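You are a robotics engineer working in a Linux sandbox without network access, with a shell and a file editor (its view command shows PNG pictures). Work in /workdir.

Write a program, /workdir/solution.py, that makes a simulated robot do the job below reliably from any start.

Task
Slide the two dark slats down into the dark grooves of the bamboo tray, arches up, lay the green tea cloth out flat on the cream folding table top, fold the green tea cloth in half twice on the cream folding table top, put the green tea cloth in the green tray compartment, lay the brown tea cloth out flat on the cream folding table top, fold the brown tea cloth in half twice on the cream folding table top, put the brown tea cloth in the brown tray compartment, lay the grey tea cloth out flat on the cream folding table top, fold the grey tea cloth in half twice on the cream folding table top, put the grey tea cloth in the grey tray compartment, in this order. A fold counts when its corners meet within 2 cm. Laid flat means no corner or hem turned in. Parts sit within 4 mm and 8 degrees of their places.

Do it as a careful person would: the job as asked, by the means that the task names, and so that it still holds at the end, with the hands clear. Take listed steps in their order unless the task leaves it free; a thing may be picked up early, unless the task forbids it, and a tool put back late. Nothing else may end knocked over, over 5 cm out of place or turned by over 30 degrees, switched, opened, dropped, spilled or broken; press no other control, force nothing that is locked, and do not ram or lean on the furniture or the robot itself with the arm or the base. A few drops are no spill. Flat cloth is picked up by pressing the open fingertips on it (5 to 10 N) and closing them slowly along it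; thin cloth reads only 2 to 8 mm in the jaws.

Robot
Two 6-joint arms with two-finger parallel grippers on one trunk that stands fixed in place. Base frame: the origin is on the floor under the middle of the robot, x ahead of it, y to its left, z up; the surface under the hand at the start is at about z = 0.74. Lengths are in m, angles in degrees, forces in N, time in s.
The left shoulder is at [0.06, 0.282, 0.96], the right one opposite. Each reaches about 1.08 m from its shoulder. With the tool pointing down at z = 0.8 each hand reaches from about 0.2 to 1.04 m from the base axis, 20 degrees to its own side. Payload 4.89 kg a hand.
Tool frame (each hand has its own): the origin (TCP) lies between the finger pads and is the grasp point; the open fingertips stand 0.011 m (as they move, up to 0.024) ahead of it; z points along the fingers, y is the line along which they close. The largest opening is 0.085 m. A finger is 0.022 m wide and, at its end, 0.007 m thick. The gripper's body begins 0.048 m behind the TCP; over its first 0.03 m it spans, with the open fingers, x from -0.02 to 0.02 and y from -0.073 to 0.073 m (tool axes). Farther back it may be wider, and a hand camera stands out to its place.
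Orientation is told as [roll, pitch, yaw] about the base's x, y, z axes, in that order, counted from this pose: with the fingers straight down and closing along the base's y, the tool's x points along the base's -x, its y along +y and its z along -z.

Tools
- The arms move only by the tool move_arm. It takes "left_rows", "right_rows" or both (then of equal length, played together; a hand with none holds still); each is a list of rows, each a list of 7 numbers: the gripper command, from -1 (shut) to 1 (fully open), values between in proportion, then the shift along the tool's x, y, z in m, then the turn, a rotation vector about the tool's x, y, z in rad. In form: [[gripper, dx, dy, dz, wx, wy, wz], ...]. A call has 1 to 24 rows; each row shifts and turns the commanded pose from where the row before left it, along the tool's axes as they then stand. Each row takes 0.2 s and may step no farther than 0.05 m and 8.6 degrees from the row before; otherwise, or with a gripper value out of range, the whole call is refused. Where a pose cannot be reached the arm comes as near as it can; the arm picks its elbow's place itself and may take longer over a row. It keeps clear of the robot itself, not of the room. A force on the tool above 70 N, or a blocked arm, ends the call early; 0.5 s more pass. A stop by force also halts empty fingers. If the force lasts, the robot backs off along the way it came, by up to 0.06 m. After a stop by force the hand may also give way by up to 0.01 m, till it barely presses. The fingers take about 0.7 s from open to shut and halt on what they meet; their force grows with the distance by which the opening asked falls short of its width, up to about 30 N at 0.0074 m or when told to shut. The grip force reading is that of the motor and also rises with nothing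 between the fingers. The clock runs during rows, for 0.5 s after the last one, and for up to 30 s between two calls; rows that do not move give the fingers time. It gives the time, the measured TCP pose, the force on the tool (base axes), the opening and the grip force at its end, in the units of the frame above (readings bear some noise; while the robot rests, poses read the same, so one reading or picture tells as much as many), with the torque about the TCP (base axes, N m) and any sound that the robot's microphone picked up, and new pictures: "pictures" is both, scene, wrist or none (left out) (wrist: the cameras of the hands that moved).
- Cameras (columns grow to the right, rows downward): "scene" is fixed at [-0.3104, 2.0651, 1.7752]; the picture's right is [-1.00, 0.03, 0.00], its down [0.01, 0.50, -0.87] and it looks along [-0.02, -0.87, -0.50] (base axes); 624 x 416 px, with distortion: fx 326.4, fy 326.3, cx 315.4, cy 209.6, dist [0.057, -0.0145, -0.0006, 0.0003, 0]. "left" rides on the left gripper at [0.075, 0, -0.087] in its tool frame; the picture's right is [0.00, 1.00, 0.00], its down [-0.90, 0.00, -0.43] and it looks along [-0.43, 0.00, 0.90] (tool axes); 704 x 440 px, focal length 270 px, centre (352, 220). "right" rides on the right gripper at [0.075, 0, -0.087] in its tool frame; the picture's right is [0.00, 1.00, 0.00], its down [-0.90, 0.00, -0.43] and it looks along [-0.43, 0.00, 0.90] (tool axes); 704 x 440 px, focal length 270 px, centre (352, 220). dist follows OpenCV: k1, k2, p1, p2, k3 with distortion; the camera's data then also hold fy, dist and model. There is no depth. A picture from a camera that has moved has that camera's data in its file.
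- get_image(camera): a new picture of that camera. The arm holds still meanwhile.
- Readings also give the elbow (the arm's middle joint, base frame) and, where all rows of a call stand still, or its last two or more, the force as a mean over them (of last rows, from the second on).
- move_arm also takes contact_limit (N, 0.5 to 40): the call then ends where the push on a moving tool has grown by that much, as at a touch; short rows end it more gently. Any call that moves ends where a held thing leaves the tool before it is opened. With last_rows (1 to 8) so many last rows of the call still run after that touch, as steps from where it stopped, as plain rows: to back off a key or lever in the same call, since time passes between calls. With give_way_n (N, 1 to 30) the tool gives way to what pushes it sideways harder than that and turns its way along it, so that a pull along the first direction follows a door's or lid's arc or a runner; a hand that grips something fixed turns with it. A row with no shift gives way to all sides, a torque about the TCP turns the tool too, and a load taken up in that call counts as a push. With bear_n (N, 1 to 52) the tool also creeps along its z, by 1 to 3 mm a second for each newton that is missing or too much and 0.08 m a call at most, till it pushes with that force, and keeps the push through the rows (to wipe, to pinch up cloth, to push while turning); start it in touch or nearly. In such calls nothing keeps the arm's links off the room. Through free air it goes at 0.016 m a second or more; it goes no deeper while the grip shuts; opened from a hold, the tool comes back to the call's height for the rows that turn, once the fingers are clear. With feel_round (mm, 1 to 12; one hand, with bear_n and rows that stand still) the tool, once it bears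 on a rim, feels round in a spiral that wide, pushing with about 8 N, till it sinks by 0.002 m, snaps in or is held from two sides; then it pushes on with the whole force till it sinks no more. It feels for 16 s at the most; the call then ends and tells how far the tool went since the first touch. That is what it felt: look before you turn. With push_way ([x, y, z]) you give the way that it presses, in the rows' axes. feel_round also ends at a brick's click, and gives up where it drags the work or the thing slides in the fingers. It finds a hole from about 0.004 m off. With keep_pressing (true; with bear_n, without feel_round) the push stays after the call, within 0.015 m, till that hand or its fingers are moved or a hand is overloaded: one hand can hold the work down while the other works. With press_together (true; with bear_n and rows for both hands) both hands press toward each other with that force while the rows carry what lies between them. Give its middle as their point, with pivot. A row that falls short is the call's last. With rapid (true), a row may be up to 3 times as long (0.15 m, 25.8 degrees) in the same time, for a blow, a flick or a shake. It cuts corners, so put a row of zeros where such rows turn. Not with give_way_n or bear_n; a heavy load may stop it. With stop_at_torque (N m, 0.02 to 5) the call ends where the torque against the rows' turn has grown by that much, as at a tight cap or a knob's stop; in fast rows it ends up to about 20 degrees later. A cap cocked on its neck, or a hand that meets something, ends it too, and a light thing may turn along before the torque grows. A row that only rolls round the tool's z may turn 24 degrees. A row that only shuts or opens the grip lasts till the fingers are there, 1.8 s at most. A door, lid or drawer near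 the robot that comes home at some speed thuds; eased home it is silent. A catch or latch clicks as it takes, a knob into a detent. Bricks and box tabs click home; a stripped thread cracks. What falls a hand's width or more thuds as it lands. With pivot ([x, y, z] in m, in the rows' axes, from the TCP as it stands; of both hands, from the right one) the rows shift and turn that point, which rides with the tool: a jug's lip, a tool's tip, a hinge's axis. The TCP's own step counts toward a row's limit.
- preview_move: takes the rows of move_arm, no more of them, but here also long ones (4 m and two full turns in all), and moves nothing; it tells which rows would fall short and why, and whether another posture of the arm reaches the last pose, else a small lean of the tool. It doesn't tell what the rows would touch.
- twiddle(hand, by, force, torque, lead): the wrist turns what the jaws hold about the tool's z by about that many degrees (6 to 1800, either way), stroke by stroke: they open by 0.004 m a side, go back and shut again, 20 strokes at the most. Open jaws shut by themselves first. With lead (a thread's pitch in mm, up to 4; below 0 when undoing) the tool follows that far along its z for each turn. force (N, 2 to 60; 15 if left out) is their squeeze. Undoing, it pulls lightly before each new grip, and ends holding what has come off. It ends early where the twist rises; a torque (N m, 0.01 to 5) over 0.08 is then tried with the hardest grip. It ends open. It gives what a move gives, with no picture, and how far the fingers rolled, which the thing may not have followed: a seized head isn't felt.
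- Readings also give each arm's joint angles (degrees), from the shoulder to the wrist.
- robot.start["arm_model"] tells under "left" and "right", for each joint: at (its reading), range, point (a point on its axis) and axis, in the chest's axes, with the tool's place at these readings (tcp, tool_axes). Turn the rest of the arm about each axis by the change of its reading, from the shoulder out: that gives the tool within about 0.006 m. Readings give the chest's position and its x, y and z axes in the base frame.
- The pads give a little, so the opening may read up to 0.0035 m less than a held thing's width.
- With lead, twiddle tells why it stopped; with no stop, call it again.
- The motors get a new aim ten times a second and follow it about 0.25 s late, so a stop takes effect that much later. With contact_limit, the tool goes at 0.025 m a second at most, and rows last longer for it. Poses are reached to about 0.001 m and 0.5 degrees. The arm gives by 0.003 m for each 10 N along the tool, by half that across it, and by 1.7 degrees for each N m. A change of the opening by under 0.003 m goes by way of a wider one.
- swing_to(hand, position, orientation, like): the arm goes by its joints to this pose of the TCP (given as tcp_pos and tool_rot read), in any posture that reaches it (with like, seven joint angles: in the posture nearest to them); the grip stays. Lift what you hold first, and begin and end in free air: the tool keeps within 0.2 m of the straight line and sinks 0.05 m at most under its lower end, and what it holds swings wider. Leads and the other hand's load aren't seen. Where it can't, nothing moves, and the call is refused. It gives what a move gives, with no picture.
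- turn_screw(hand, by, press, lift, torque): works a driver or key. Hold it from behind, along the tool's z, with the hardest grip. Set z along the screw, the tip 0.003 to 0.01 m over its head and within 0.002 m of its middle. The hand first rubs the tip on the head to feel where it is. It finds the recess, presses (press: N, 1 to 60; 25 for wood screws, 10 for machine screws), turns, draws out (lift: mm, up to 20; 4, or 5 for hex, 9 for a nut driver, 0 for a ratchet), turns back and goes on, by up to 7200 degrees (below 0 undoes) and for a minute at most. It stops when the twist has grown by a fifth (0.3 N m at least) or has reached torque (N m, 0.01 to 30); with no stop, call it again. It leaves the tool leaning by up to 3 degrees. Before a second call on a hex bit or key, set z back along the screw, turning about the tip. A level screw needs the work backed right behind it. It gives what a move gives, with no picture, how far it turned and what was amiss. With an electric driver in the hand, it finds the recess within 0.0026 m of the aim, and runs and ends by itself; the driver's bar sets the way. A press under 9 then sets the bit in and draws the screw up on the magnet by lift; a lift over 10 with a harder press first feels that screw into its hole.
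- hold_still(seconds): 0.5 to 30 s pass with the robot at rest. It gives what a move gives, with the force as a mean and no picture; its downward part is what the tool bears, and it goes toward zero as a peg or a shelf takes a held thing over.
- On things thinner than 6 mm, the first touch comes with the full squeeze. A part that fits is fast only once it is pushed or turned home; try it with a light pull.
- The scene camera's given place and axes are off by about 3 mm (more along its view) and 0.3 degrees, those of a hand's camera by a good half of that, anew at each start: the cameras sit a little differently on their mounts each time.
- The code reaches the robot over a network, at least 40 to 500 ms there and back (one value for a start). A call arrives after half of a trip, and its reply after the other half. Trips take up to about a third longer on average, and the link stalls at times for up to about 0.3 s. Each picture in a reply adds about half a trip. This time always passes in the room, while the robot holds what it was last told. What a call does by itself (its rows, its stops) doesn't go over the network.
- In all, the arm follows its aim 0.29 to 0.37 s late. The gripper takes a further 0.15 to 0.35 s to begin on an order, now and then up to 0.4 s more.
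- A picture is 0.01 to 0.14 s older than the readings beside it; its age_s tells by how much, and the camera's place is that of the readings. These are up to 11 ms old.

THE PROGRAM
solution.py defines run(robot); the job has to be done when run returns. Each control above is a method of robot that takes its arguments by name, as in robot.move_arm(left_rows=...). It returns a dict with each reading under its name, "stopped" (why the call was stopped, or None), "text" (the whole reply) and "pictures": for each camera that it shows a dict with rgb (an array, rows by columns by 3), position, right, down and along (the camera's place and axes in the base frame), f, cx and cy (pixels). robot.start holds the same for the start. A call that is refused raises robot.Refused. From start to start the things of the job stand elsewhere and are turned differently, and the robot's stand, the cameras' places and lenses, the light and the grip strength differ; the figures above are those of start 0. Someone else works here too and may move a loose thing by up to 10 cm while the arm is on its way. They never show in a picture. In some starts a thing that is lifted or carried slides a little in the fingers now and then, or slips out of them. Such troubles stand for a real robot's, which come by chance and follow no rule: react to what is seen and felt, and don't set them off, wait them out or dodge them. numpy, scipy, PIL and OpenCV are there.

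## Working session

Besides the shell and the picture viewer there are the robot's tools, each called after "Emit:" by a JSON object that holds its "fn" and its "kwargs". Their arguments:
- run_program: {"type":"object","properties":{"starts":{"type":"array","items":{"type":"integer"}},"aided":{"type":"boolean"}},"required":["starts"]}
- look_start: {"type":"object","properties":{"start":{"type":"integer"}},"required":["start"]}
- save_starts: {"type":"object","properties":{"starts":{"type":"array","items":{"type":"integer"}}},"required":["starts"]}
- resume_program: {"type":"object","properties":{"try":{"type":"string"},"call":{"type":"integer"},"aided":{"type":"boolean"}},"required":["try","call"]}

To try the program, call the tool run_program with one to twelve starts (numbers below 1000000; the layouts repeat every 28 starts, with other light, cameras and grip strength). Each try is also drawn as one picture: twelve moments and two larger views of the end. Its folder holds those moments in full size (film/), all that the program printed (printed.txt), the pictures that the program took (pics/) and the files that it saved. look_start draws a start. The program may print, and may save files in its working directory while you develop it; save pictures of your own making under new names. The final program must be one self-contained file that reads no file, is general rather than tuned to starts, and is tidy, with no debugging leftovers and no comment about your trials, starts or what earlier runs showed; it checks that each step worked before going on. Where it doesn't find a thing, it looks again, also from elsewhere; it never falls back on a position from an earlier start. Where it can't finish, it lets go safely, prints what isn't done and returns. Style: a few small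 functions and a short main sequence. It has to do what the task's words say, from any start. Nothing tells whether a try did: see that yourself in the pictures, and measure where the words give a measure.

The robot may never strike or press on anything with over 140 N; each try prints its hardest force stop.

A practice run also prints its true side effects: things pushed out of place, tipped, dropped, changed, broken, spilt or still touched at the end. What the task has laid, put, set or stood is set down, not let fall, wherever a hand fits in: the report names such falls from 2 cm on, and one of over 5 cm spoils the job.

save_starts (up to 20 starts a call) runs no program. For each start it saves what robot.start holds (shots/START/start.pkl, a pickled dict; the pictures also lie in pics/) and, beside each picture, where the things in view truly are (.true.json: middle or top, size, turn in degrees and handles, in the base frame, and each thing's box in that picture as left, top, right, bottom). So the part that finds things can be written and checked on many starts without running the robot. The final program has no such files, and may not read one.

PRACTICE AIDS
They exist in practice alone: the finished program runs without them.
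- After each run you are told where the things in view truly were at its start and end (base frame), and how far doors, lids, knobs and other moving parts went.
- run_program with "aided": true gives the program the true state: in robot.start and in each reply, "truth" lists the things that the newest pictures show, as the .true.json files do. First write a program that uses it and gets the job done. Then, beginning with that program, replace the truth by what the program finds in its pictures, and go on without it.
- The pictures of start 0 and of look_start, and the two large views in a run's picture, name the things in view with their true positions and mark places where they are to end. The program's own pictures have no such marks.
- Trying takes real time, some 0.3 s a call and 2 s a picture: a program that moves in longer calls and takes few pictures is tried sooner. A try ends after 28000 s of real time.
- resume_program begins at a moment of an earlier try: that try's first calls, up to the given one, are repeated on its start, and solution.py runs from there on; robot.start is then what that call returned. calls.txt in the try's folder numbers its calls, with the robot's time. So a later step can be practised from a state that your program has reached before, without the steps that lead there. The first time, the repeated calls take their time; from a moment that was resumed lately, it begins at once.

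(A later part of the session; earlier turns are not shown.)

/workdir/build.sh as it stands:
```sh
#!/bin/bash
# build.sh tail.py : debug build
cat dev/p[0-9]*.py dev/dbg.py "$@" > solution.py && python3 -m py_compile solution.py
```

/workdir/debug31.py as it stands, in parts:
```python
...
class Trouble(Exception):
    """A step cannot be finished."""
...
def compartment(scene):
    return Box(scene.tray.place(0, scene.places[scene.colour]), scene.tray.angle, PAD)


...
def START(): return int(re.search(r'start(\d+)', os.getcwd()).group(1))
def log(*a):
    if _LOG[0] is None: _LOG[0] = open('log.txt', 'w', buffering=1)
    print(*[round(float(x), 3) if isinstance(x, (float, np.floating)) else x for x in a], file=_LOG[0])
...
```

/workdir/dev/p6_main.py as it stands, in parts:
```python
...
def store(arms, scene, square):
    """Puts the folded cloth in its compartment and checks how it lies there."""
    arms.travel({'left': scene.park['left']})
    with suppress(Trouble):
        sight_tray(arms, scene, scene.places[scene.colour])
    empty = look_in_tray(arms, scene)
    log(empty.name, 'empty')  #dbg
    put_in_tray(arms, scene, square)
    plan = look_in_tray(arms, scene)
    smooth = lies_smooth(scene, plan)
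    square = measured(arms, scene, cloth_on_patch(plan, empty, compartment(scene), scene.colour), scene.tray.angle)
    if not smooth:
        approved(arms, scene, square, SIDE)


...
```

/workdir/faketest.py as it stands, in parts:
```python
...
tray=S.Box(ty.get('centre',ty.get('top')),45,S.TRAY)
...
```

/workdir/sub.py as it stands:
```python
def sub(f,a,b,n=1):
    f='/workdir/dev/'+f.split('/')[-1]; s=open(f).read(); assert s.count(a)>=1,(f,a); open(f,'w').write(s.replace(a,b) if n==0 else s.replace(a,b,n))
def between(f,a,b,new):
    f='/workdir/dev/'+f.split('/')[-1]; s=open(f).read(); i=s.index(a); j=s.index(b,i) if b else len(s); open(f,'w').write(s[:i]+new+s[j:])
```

```bash
cd /workdir; sed -n 292,335p dev/p4_cloth.py; grep -n "COLOURS" dev/p*.py
```

```text
        for (cost, right), (more, left) in product(*(tip_poses(scene, hand, cloth, tip, ridge) for hand, tip in tips.items())):
            goals = {'right': right, 'left': left}
            ends = laid_poses(scene, goals, sense)
            room = min(room_between(goals, PINCH), room_between(ends, 0.) + 0.01)
            if room > 0.005 and all(abs(p[3] - arm_plane(hand, p)[0]) < 165 for hand, p in ends.items()):
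                options.append((cost + more - 200 * min(room, 0.04) + 0.03 * (abs(right[3] - 45) + abs(left[3] + 135)), goals))
        if options:
            return tips, min(options, key=lambda option: option[0])[1], sense
    return None


def choose_pair(scene, cloth, tips, is_cone):
    """pair_poses of the two tips most like neighbouring corners, else of a corner just laid and a hem point."""
    is_open = cloth.area > 0.75 * SIDE ** 2
    options = []
    for a, b in combinations(tips, 2):
        worth = pair_worth(cloth, a, b)
        found = worth > 1 and (is_open or not (a.held and b.held)) and pair_poses(scene, cloth, a, b)
        if found:
            forward, again = found[2] > 0, a.held and b.held
            options.append((worth - 0.4 * forward - (0.5 + forward) * again + 0.1 * RANDOM.normal(), found))
    best = max(options, key=lambda option: option[0], default=(0, None))
    log('worth', best[0])  #dbg
    held = [tip for tip in tips if tip.held]
    if is_cone and held and not is_open and not (best[1] and min(tip.score for tip in best[1][0].values()) > 0.5):
        log('CONE')  #dbg
        return next(filter(None, (pair_poses(scene, cloth, held[0], point) for point in hem_points(cloth, held[0]))), best[1])
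    return best[1]


def lift_by_one(arms, scene, cloth, tips):
    """Hangs the cloth up by its plainest corner and lays it out; gives what drag gives, or None if none is in reach."""
    for tip in sorted(tips, key=lambda tip: 0.1 * RANDOM.normal() - tip.score + 0.5 * tip.held + tip.angle / 500):
        for hand in ('right', 'left'):
            options = [option for turn in ((90,) if tip.angle < 68 else (45, -45))
                       for option in tip_poses(scene, hand, cloth, tip, tip.inward + turn)]
            if options:
                goal = min(options, key=lambda option: option[0] + 0.03 * abs(option[1][3] - arms.aim[hand][3]))[1]
                draw(cloth.plan.name, cloth, [goal], tips); log('single', hand, tip.score)  #dbg
                if hand == 'right':
                    arms.travel({'left': scene.park['left']})
                if not pinch_top(arms, hand, goal, tip.inward):
                    return []
                return [(place, tip.score) for place, _ in drag(arms, hand, hang(arms, scene, hand, tip.inward))]
dev/p1b_survey.py:5:COLOURS = ('green', 'brown', 'grey')
dev/p1b_survey.py:24:    masks = (*map(plan.tint, COLOURS), plan.seen & ~plan.tint('bamboo'))
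dev/p1b_survey.py:30:            pads[min(COLOURS, key=lambda colour: np.linalg.norm(hue - TINTS[colour]))] = Box(points.mean(0), box.angle, PAD)
dev/p4_cloth.py:416:    return ALLOWANCE - arms.reply['time_s'] - 300 * (len(COLOURS) - COLOURS.index(scene.colour))
dev/p6_main.py:76:             *((f'putting the {colour} cloth away', partial(put_away, colour=colour)) for colour in COLOURS),
```

```bash
cd /workdir; python3 - <<'E'
from sub import sub
sub('dev/p6_main.py', "compartment(scene), scene.colour), scene.tray.angle)", "compartment(scene), scene.colour), scene.tray.angle + 180)")
E
cat > dev/e27.py <<'E'

_run = run
TWIST = 8
def variant(): pass
def approved(arms, scene, cloth, apart):
    log(cloth.plan.name, 'SPREAD', round(cloth.box.angle), round(cloth.box.size[0], 2), round(apart * 1000))
    return cloth
_flat = is_flat
def is_flat(cloth, angle, slack): return _flat(cloth, angle, 1.2)
def run(robot):
    global check_time, variant, put_away, TWIST, COLOURS
    log(time.ctime()); t0 = time.time(); late = lambda m: time.time() - t0 > m * 60
    k = START() // 28
    TWIST = 8 * (k % 2)
    COLOURS = (COLOURS * 2)[k // 2 % 3:][:3]
    log('VAR', TWIST, COLOURS)
    def check_time(arms):
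        if late(22): raise Trouble('cap')
    away = put_away
    def variant():
        if late(24): raise Trouble('cap')
    def put_away(arms, scene, colour):
        if late(14): raise Trouble('cap')
        away(arms, scene, colour)
    _run(robot)
    log(time.ctime())
E
./build.sh dev/e27.py && cp solution.py debug31.py; mkdir -p /tmp/f/000_start311; cd /tmp/f/000_start311; rm -f *; timeout 250 python3 /workdir/faketest.py 1 2>&1 | tail -20; grep -E "FLAT|SPREAD|clamp|corners|BELOW|intray|STOP|ROOM|PLACED|VAR|rect" log.txt | head -40
```

```text
The slats are seated and the three cloths lie folded in the tray.
VAR 8 ('grey', 'green', 'brown')
FLAT 175.1
rect? [244. 125.] 45 0.978
rect? [244. 125.] 45 0.978
k014_left SPREAD 45 0.24 -5
rect? [218. 123.] -45 1.004
corners 22.137 -0.95
clamp {'right': 3.0, 'left': 2.0}
BELOW left k016_below [-0.706 -0.708]
BELOW right k017_below [ 1.417 -2.827]
rect? [120. 120.] -45 0.998
k018_left SPREAD -45 0.12 28
clamp {'right': 3.0}
k021_right intray 124.6 0.0
rect? [126. 124.] 225 1.004
k021_right SPREAD 225 0.13 30
PLACED 300.2
FLAT 469.0
rect? [244. 125.] 45 0.976
rect? [244. 125.] 45 0.976
k031_left SPREAD 45 0.24 -5
rect? [218. 123.] -45 1.003
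corners 23.55 0.387
clamp {'right': 3.0, 'left': 2.0}
BELOW left k033_below [ 2.123 -2.119]
BELOW right k034_below [ 0.709 -2.121]
rect? [120. 120.] -45 0.993
k035_left SPREAD -45 0.12 7
clamp {'right': 3.0}
k038_right intray 127.48 0.0
rect? [125. 124.] 225 1.006
k038_right SPREAD 225 0.13 30
PLACED 592.7
FLAT 760.5
rect? [244. 125.] 45 0.976
rect? [244. 125.] 45 0.976
k048_left SPREAD 45 0.24 -5
rect? [218. 123.] -45 1.003
corners 23.55 0.387
clamp {'right': 3.0, 'left': 2.0}
```

Emit:
{"fn": "run_program", "kwargs": {"starts": [365,394,434,468,479,515,376,410,425,455,500,525], "aided": true}}

```text
start 365: the program ran to its end; ended at 361 s after 193 calls; force stops 0; side effects: none; picture: runs/032_start365/film.png
truly, at the start (base frame, m): bamboo tray middle [0.577, -0.172, 0.756], turned -134.0 degrees; dark slat middle [0.336, 0.093, 0.761], turned -137.0 degrees; dark slat middle [0.376, 0.045, 0.765], turned -135.0 degrees; green tea cloth middle [0.625, 0.111, 0.758]; cream folding table top top [0.922, 0.223, 0.74], turned -135.0 degrees; green tray compartment top [0.458, -0.057, 0.747], turned -134.0 degrees; brown tea cloth middle [0.766, 0.008, 0.758]; brown tray compartment top [0.577, -0.172, 0.747], turned -134.0 degrees; grey tea cloth middle [0.905, -0.088, 0.761]; grey tray compartment top [0.695, -0.287, 0.747], turned -134.0 degrees; narrow basket middle [0.763, 0.013, 0.757], turned -126.0 degrees
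truly, at the end (base frame, m): bamboo tray middle [0.577, -0.171, 0.756], turned -134.0 degrees; dark slat middle [0.519, -0.113, 0.768], turned -134.0 degrees; dark slat middle [0.637, -0.228, 0.768], turned -134.0 degrees; green tea cloth middle [0.601, 0.154, 0.742]; green tray compartment top [0.459, -0.056, 0.747], turned -134.0 degrees; brown tea cloth middle [0.935, 0.325, 0.758]; brown tray compartment top [0.577, -0.171, 0.747], turned -134.0 degrees; grey tea cloth middle [1.057, 0.207, 0.761]; grey tray compartment top [0.696, -0.285, 0.747], turned -134.0 degrees
Stopped: cap. Not done: putting the green cloth away, putting the brown cloth away, putting the grey cloth away, putting the basket back

start 394: the program ran to its end; ended at 348 s after 179 calls; force stops 0; side effects: none; picture: runs/032_start394/film.png
truly, at the start (base frame, m): bamboo tray middle [0.608, -0.208, 0.756], turned -135.0 degrees; dark slat middle [0.383, 0.038, 0.765], turned -135.0 degrees; dark slat middle [0.412, 0.01, 0.765], turned -135.0 degrees; green tea cloth middle [0.646, 0.032, 0.758]; cream folding table top top [0.957, 0.188, 0.74], turned -135.0 degrees; green tray compartment top [0.491, -0.092, 0.747], turned -135.0 degrees; brown tea cloth middle [0.784, -0.073, 0.758]; brown tray compartment top [0.608, -0.208, 0.747], turned -135.0 degrees; grey tea cloth middle [0.922, -0.172, 0.761]; grey tray compartment top [0.725, -0.325, 0.747], turned -135.0 degrees; narrow basket middle [0.781, -0.068, 0.757], turned -127.0 degrees
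truly, at the end (base frame, m): bamboo tray middle [0.607, -0.212, 0.756], turned -135.0 degrees; dark slat middle [0.549, -0.154, 0.768], turned -135.0 degrees; dark slat middle [0.666, -0.269, 0.768], turned -135.0 degrees; green tea cloth middle [0.848, 0.406, 0.758]; green tray compartment top [0.49, -0.095, 0.747], turned -135.0 degrees; brown tea cloth middle [0.61, -0.202, 0.753]; brown tray compartment top [0.607, -0.212, 0.747], turned -135.0 degrees; grey tea cloth middle [1.088, 0.161, 0.761]; grey tray compartment top [0.724, -0.328, 0.747], turned -135.0 degrees; narrow basket middle [0.966, 0.286, 0.757], turned -136.0 degrees
Stopped: cap. Not done: putting the grey cloth away, putting the green cloth away, putting the basket back

start 434: the program ran to its end; ended at 341 s after 164 calls; force stops 0; side effects: none; picture: runs/032_start434/film.png
truly, at the start (base frame, m): bamboo tray middle [0.615, -0.123, 0.756], turned -135.0 degrees; dark slat middle [0.383, 0.109, 0.765], turned -135.0 degrees; dark slat middle [0.412, 0.081, 0.765], turned -135.0 degrees; green tea cloth middle [0.601, 0.172, 0.758]; cream folding table top top [0.957, 0.258, 0.74], turned -135.0 degrees; green tray compartment top [0.499, -0.006, 0.747], turned -135.0 degrees; brown tea cloth middle [0.731, 0.056, 0.758]; brown tray compartment top [0.615, -0.123, 0.747], turned -135.0 degrees; grey tea cloth middle [0.861, -0.052, 0.761]; grey tray compartment top [0.732, -0.24, 0.747], turned -135.0 degrees; narrow basket middle [0.729, 0.062, 0.757], turned -131.0 degrees
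truly, at the end (base frame, m): bamboo tray middle [0.617, -0.123, 0.756], turned -135.0 degrees; dark slat middle [0.558, -0.064, 0.768], turned -135.0 degrees; dark slat middle [0.675, -0.181, 0.768], turned -135.0 degrees; green tea cloth middle [0.861, 0.492, 0.758]; cream folding table top top [0.957, 0.258, 0.74], turned -135.0 degrees; green tray compartment top [0.5, -0.006, 0.747], turned -135.0 degrees; brown tea cloth middle [0.667, 0.323, 0.744]; brown tray compartment top [0.617, -0.123, 0.747], turned -135.0 degrees; grey tea cloth middle [1.103, 0.248, 0.761]; grey tray compartment top [0.733, -0.239, 0.747], turned -135.0 degrees
Stopped: cap. Not done: putting the brown cloth away, putting the grey cloth away, putting the green cloth away, putting the basket back

start 468: the program ran to its end; ended at 396 s after 191 calls; force stops 0; side effects: none; picture: runs/032_start468/film.png
truly, at the start (base frame, m): bamboo tray middle [0.564, -0.157, 0.756], turned -134.0 degrees; dark slat middle [0.348, 0.074, 0.765], turned -135.0 degrees; dark slat middle [0.376, 0.045, 0.765], turned -135.0 degrees; green tea cloth middle [0.595, 0.225, 0.758]; cream folding table top top [0.922, 0.223, 0.74], turned -135.0 degrees; green tray compartment top [0.445, -0.043, 0.747], turned -134.0 degrees; brown tea cloth middle [0.699, 0.085, 0.758]; brown tray compartment top [0.564, -0.157, 0.747], turned -134.0 degrees; grey tea cloth middle [0.804, -0.048, 0.761]; grey tray compartment top [0.684, -0.271, 0.747], turned -134.0 degrees; narrow basket middle [0.698, 0.091, 0.757], turned -143.0 degrees
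truly, at the end (base frame, m): bamboo tray middle [0.566, -0.156, 0.756], turned -133.0 degrees; dark slat middle [0.506, -0.099, 0.768], turned -133.0 degrees; dark slat middle [0.626, -0.212, 0.768], turned -133.0 degrees; green tea cloth middle [0.816, 0.453, 0.758]; cream folding table top top [0.922, 0.223, 0.74], turned -135.0 degrees; green tray compartment top [0.446, -0.042, 0.747], turned -133.0 degrees; brown tea cloth middle [0.938, 0.328, 0.758]; brown tray compartment top [0.566, -0.156, 0.747], turned -133.0 degrees; grey tea cloth middle [0.686, -0.269, 0.752]; grey tray compartment top [0.686, -0.269, 0.747], turned -133.0 degrees; narrow basket middle [0.936, 0.334, 0.757], turned -135.0 degrees
Stopped: cap. Not done: putting the green cloth away, putting the brown cloth away, putting the basket back

start 479: the program ran to its end; ended at 421 s after 217 calls; force stops 0; side effects: none; picture: runs/032_start479/film.png
truly, at the start (base frame, m): bamboo tray middle [0.628, -0.225, 0.756], turned 45.0 degrees; dark slat middle [0.448, -0.021, 0.761], turned -135.0 degrees; dark slat middle [0.412, 0.01, 0.765], turned -135.0 degrees; green tea cloth middle [0.734, 0.107, 0.758]; cream folding table top top [0.957, 0.188, 0.74], turned -135.0 degrees; green tray compartment top [0.745, -0.341, 0.747], turned 45.0 degrees; brown tea cloth middle [0.847, -0.025, 0.758]; brown tray compartment top [0.628, -0.225, 0.747], turned 45.0 degrees; grey tea cloth middle [0.961, -0.15, 0.761]; grey tray compartment top [0.51, -0.109, 0.747], turned 45.0 degrees
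truly, at the end (base frame, m): bamboo tray middle [0.627, -0.226, 0.756], turned 46.0 degrees; dark slat middle [0.687, -0.283, 0.768], turned -134.0 degrees; dark slat middle [0.569, -0.168, 0.768], turned -134.0 degrees; green tea cloth middle [0.846, 0.414, 0.758]; cream folding table top top [0.957, 0.188, 0.74], turned -135.0 degrees; green tray compartment top [0.745, -0.341, 0.747], turned 46.0 degrees; brown tea cloth middle [0.968, 0.29, 0.758]; brown tray compartment top [0.627, -0.226, 0.747], turned 46.0 degrees; grey tea cloth middle [0.522, -0.1, 0.755]; grey tray compartment top [0.51, -0.11, 0.747], turned 46.0 degrees; narrow basket middle [0.966, 0.296, 0.757], turned -135.0 degrees
Stopped: cap. Not done: putting the green cloth away, putting the brown cloth away, putting the basket back

start 515: the program ran to its end; ended at 336 s after 177 calls; force stops 0; side effects: none; picture: runs/032_start515/film.png
truly, at the start (base frame, m): bamboo tray middle [0.591, -0.171, 0.756], turned -135.0 degrees; dark slat middle [0.348, 0.074, 0.765], turned -135.0 degrees; dark slat middle [0.376, 0.045, 0.765], turned -135.0 degrees; green tea cloth middle [0.623, 0.243, 0.758]; cream folding table top top [0.922, 0.223, 0.74], turned -135.0 degrees; green tray compartment top [0.475, -0.055, 0.747], turned -135.0 degrees; brown tea cloth middle [0.72, 0.098, 0.758]; brown tray compartment top [0.591, -0.171, 0.747], turned -135.0 degrees; grey tea cloth middle [0.818, -0.04, 0.761]; grey tray compartment top [0.708, -0.288, 0.747], turned -135.0 degrees; narrow basket middle [0.719, 0.104, 0.757], turned -146.0 degrees
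truly, at the end (base frame, m): bamboo tray middle [0.591, -0.169, 0.756], turned -135.0 degrees; dark slat middle [0.534, -0.11, 0.768], turned -135.0 degrees; dark slat middle [0.65, -0.227, 0.768], turned -135.0 degrees; green tea cloth middle [0.485, -0.059, 0.752]; cream folding table top top [0.922, 0.223, 0.74], turned -135.0 degrees; green tray compartment top [0.475, -0.053, 0.747], turned -135.0 degrees; brown tea cloth middle [0.947, 0.332, 0.758]; brown tray compartment top [0.591, -0.169, 0.747], turned -135.0 degrees; grey tea cloth middle [1.067, 0.213, 0.761]; grey tray compartment top [0.708, -0.286, 0.747], turned -135.0 degrees; narrow basket middle [0.945, 0.338, 0.757], turned -136.0 degrees
Stopped: cap. Not done: putting the brown cloth away, putting the grey cloth away, putting the basket back

start 376: the program ran to its end; ended at 344 s after 166 calls; force stops 0; side effects: none; picture: runs/032_start376/film.png
truly, at the start (base frame, m): bamboo tray middle [0.615, -0.194, 0.756], turned -135.0 degrees; dark slat middle [0.383, 0.038, 0.765], turned -135.0 degrees; dark slat middle [0.412, 0.01, 0.765], turned -135.0 degrees; green tea cloth middle [0.692, 0.138, 0.758]; cream folding table top top [0.957, 0.188, 0.74], turned -135.0 degrees; green tray compartment top [0.499, -0.077, 0.747], turned -135.0 degrees; brown tea cloth middle [0.815, 0.015, 0.758]; brown tray compartment top [0.615, -0.194, 0.747], turned -135.0 degrees; grey tea cloth middle [0.939, -0.101, 0.761]; grey tray compartment top [0.732, -0.31, 0.747], turned -135.0 degrees; narrow basket middle [0.813, 0.021, 0.757], turned -134.0 degrees
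truly, at the end (base frame, m): bamboo tray middle [0.618, -0.191, 0.756], turned -135.0 degrees; dark slat middle [0.56, -0.133, 0.768], turned -135.0 degrees; dark slat middle [0.676, -0.25, 0.768], turned -135.0 degrees; green tea cloth middle [0.678, 0.139, 0.745]; cream folding table top top [0.957, 0.188, 0.74], turned -135.0 degrees; green tray compartment top [0.502, -0.074, 0.747], turned -135.0 degrees; brown tea cloth middle [0.986, 0.299, 0.758]; brown tray compartment top [0.618, -0.191, 0.747], turned -135.0 degrees; grey tea cloth middle [1.107, 0.18, 0.761]; grey tray compartment top [0.735, -0.308, 0.747], turned -135.0 degrees
Stopped: cap. Not done: putting the green cloth away, putting the brown cloth away, putting the grey cloth away, putting the basket back

start 410: the program ran to its end; ended at 364 s after 197 calls; force stops 0; side effects: none; picture: runs/032_start410/film.png
truly, at the start (base frame, m): bamboo tray middle [0.615, -0.194, 0.756], turned -135.0 degrees; dark slat middle [0.383, 0.038, 0.765], turned -135.0 degrees; dark slat middle [0.412, 0.01, 0.765], turned -135.0 degrees; green tea cloth middle [0.651, 0.194, 0.758]; cream folding table top top [0.957, 0.188, 0.74], turned -135.0 degrees; green tray compartment top [0.499, -0.077, 0.747], turned -135.0 degrees; brown tea cloth middle [0.78, 0.077, 0.758]; brown tray compartment top [0.615, -0.194, 0.747], turned -135.0 degrees; grey tea cloth middle [0.909, -0.033, 0.761]; grey tray compartment top [0.732, -0.31, 0.747], turned -135.0 degrees; narrow basket middle [0.778, 0.083, 0.757], turned -132.0 degrees
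truly, at the end (base frame, m): bamboo tray middle [0.617, -0.192, 0.756], turned -135.0 degrees; dark slat middle [0.558, -0.134, 0.768], turned -135.0 degrees; dark slat middle [0.675, -0.25, 0.768], turned -135.0 degrees; green tea cloth middle [0.862, 0.424, 0.758]; cream folding table top top [0.957, 0.188, 0.74], turned -135.0 degrees; green tray compartment top [0.5, -0.076, 0.747], turned -135.0 degrees; brown tea cloth middle [0.616, -0.195, 0.754]; brown tray compartment top [0.617, -0.192, 0.747], turned -135.0 degrees; grey tea cloth middle [1.103, 0.179, 0.761]; grey tray compartment top [0.734, -0.309, 0.747], turned -135.0 degrees; narrow basket middle [0.98, 0.304, 0.757], turned -136.0 degrees
Stopped: cap. Not done: putting the grey cloth away, putting the green cloth away, putting the basket back

start 425: the program ran to its end; ended at 339 s after 168 calls; force stops 0; side effects: none; picture: runs/032_start425/film.png
truly, at the start (base frame, m): bamboo tray middle [0.683, -0.207, 0.756], turned -135.0 degrees; dark slat middle [0.442, 0.061, 0.761], turned -137.0 degrees; dark slat middle [0.482, 0.01, 0.765], turned -135.0 degrees; green tea cloth middle [0.715, 0.19, 0.758]; cream folding table top top [1.028, 0.188, 0.74], turned -135.0 degrees; green tray compartment top [0.566, -0.091, 0.747], turned -135.0 degrees; brown tea cloth middle [0.825, 0.055, 0.758]; brown tray compartment top [0.683, -0.207, 0.747], turned -135.0 degrees; grey tea cloth middle [0.936, -0.073, 0.761]; grey tray compartment top [0.8, -0.323, 0.747], turned -135.0 degrees; narrow basket middle [0.824, 0.061, 0.757], turned -140.0 degrees
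truly, at the end (base frame, m): bamboo tray middle [0.685, -0.207, 0.756], turned -135.0 degrees; dark slat middle [0.626, -0.149, 0.768], turned -135.0 degrees; dark slat middle [0.743, -0.265, 0.768], turned -135.0 degrees; green tea cloth middle [0.923, 0.416, 0.758]; cream folding table top top [1.028, 0.188, 0.74], turned -135.0 degrees; green tray compartment top [0.568, -0.09, 0.747], turned -135.0 degrees; brown tea cloth middle [0.776, 0.094, 0.742]; brown tray compartment top [0.685, -0.207, 0.747], turned -135.0 degrees; grey tea cloth middle [1.166, 0.173, 0.761]; grey tray compartment top [0.802, -0.323, 0.747], turned -135.0 degrees
Stopped: cap. Not done: putting the brown cloth away, putting the grey cloth away, putting the green cloth away, putting the basket back

start 455: the program ran to its end; ended at 415 s after 195 calls; force stops 0; side effects: none; picture: runs/032_start455/film.png
truly, at the start (base frame, m): bamboo tray middle [0.634, -0.222, 0.756], turned -134.0 degrees; dark slat middle [0.419, 0.003, 0.765], turned -135.0 degrees; dark slat middle [0.455, -0.018, 0.765], turned -135.0 degrees; green tea cloth middle [0.781, 0.092, 0.758]; cream folding table top top [0.992, 0.152, 0.74], turned -135.0 degrees; green tray compartment top [0.516, -0.106, 0.747], turned -134.0 degrees; brown tea cloth middle [0.864, -0.061, 0.758]; brown tray compartment top [0.634, -0.222, 0.747], turned -134.0 degrees; grey tea cloth middle [0.95, -0.207, 0.761]; grey tray compartment top [0.752, -0.338, 0.747], turned -134.0 degrees; narrow basket middle [0.864, -0.055, 0.757], turned -151.0 degrees
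truly, at the end (base frame, m): bamboo tray middle [0.634, -0.222, 0.756], turned -135.0 degrees; dark slat middle [0.576, -0.163, 0.768], turned -135.0 degrees; dark slat middle [0.693, -0.279, 0.768], turned -134.0 degrees; green tea cloth middle [0.889, 0.383, 0.758]; cream folding table top top [0.992, 0.152, 0.74], turned -135.0 degrees; green tray compartment top [0.517, -0.106, 0.747], turned -135.0 degrees; brown tea cloth middle [1.01, 0.258, 0.758]; brown tray compartment top [0.634, -0.222, 0.747], turned -135.0 degrees; grey tea cloth middle [0.753, -0.339, 0.753]; grey tray compartment top [0.752, -0.337, 0.747], turned -135.0 degrees; narrow basket middle [1.009, 0.263, 0.757], turned -135.0 degrees
Stopped: cap. Not done: putting the green cloth away, putting the brown cloth away, putting the basket back

start 500: the program ran to its end; ended at 336 s after 156 calls; force stops 0; side effects: none; picture: runs/032_start500/film.png
truly, at the start (base frame, m): bamboo tray middle [0.592, -0.178, 0.756], turned -136.0 degrees; dark slat middle [0.342, 0.101, 0.761], turned -136.0 degrees; dark slat middle [0.376, 0.045, 0.765], turned -135.0 degrees; green tea cloth middle [0.623, 0.129, 0.758]; cream folding table top top [0.922, 0.223, 0.74], turned -135.0 degrees; green tray compartment top [0.478, -0.059, 0.747], turned -136.0 degrees; brown tea cloth middle [0.745, 0.004, 0.758]; brown tray compartment top [0.592, -0.178, 0.747], turned -136.0 degrees; grey tea cloth middle [0.867, -0.113, 0.761]; grey tray compartment top [0.707, -0.297, 0.747], turned -136.0 degrees; narrow basket middle [0.743, 0.01, 0.757], turned -135.0 degrees
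truly, at the end (base frame, m): bamboo tray middle [0.593, -0.179, 0.756], turned -136.0 degrees; dark slat middle [0.536, -0.12, 0.768], turned -136.0 degrees; dark slat middle [0.651, -0.238, 0.768], turned -136.0 degrees; green tea cloth middle [0.822, 0.453, 0.758]; cream folding table top top [0.922, 0.223, 0.74], turned -135.0 degrees; green tray compartment top [0.478, -0.06, 0.747], turned -136.0 degrees; brown tea cloth middle [0.943, 0.328, 0.758]; brown tray compartment top [0.593, -0.179, 0.747], turned -136.0 degrees; grey tea cloth middle [0.716, -0.299, 0.752]; grey tray compartment top [0.707, -0.298, 0.747], turned -136.0 degrees; narrow basket middle [0.941, 0.334, 0.757], turned -135.0 degrees
Stopped: cap. Not done: putting the green cloth away, putting the brown cloth away, putting the basket back

start 525: the program ran to its end; ended at 429 s after 191 calls; force stops 0; side effects: none; picture: runs/032_start525/film.png
truly, at the start (base frame, m): bamboo tray middle [0.591, -0.176, 0.756], turned -135.0 degrees; dark slat middle [0.348, 0.074, 0.765], turned -135.0 degrees; dark slat middle [0.392, 0.016, 0.761], turned -139.0 degrees; green tea cloth middle [0.629, 0.249, 0.758]; cream folding table top top [0.922, 0.223, 0.74], turned -135.0 degrees; green tray compartment top [0.474, -0.06, 0.747], turned -135.0 degrees; brown tea cloth middle [0.728, 0.105, 0.758]; brown tray compartment top [0.591, -0.176, 0.747], turned -135.0 degrees; grey tea cloth middle [0.827, -0.031, 0.761]; grey tray compartment top [0.708, -0.292, 0.747], turned -135.0 degrees; narrow basket middle [0.727, 0.111, 0.757], turned -145.0 degrees
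truly, at the end (base frame, m): bamboo tray middle [0.592, -0.176, 0.756], turned -135.0 degrees; dark slat middle [0.533, -0.117, 0.768], turned -135.0 degrees; dark slat middle [0.65, -0.234, 0.768], turned -135.0 degrees; green tea cloth middle [0.471, -0.064, 0.752]; cream folding table top top [0.922, 0.223, 0.74], turned -135.0 degrees; green tray compartment top [0.475, -0.06, 0.747], turned -135.0 degrees; brown tea cloth middle [0.94, 0.326, 0.758]; brown tray compartment top [0.592, -0.176, 0.747], turned -135.0 degrees; grey tea cloth middle [1.061, 0.208, 0.761]; grey tray compartment top [0.709, -0.292, 0.747], turned -135.0 degrees; narrow basket middle [0.938, 0.332, 0.757], turned -135.0 degrees
Stopped: cap. Not done: putting the brown cloth away, putting the grey cloth away, putting the basket back
```

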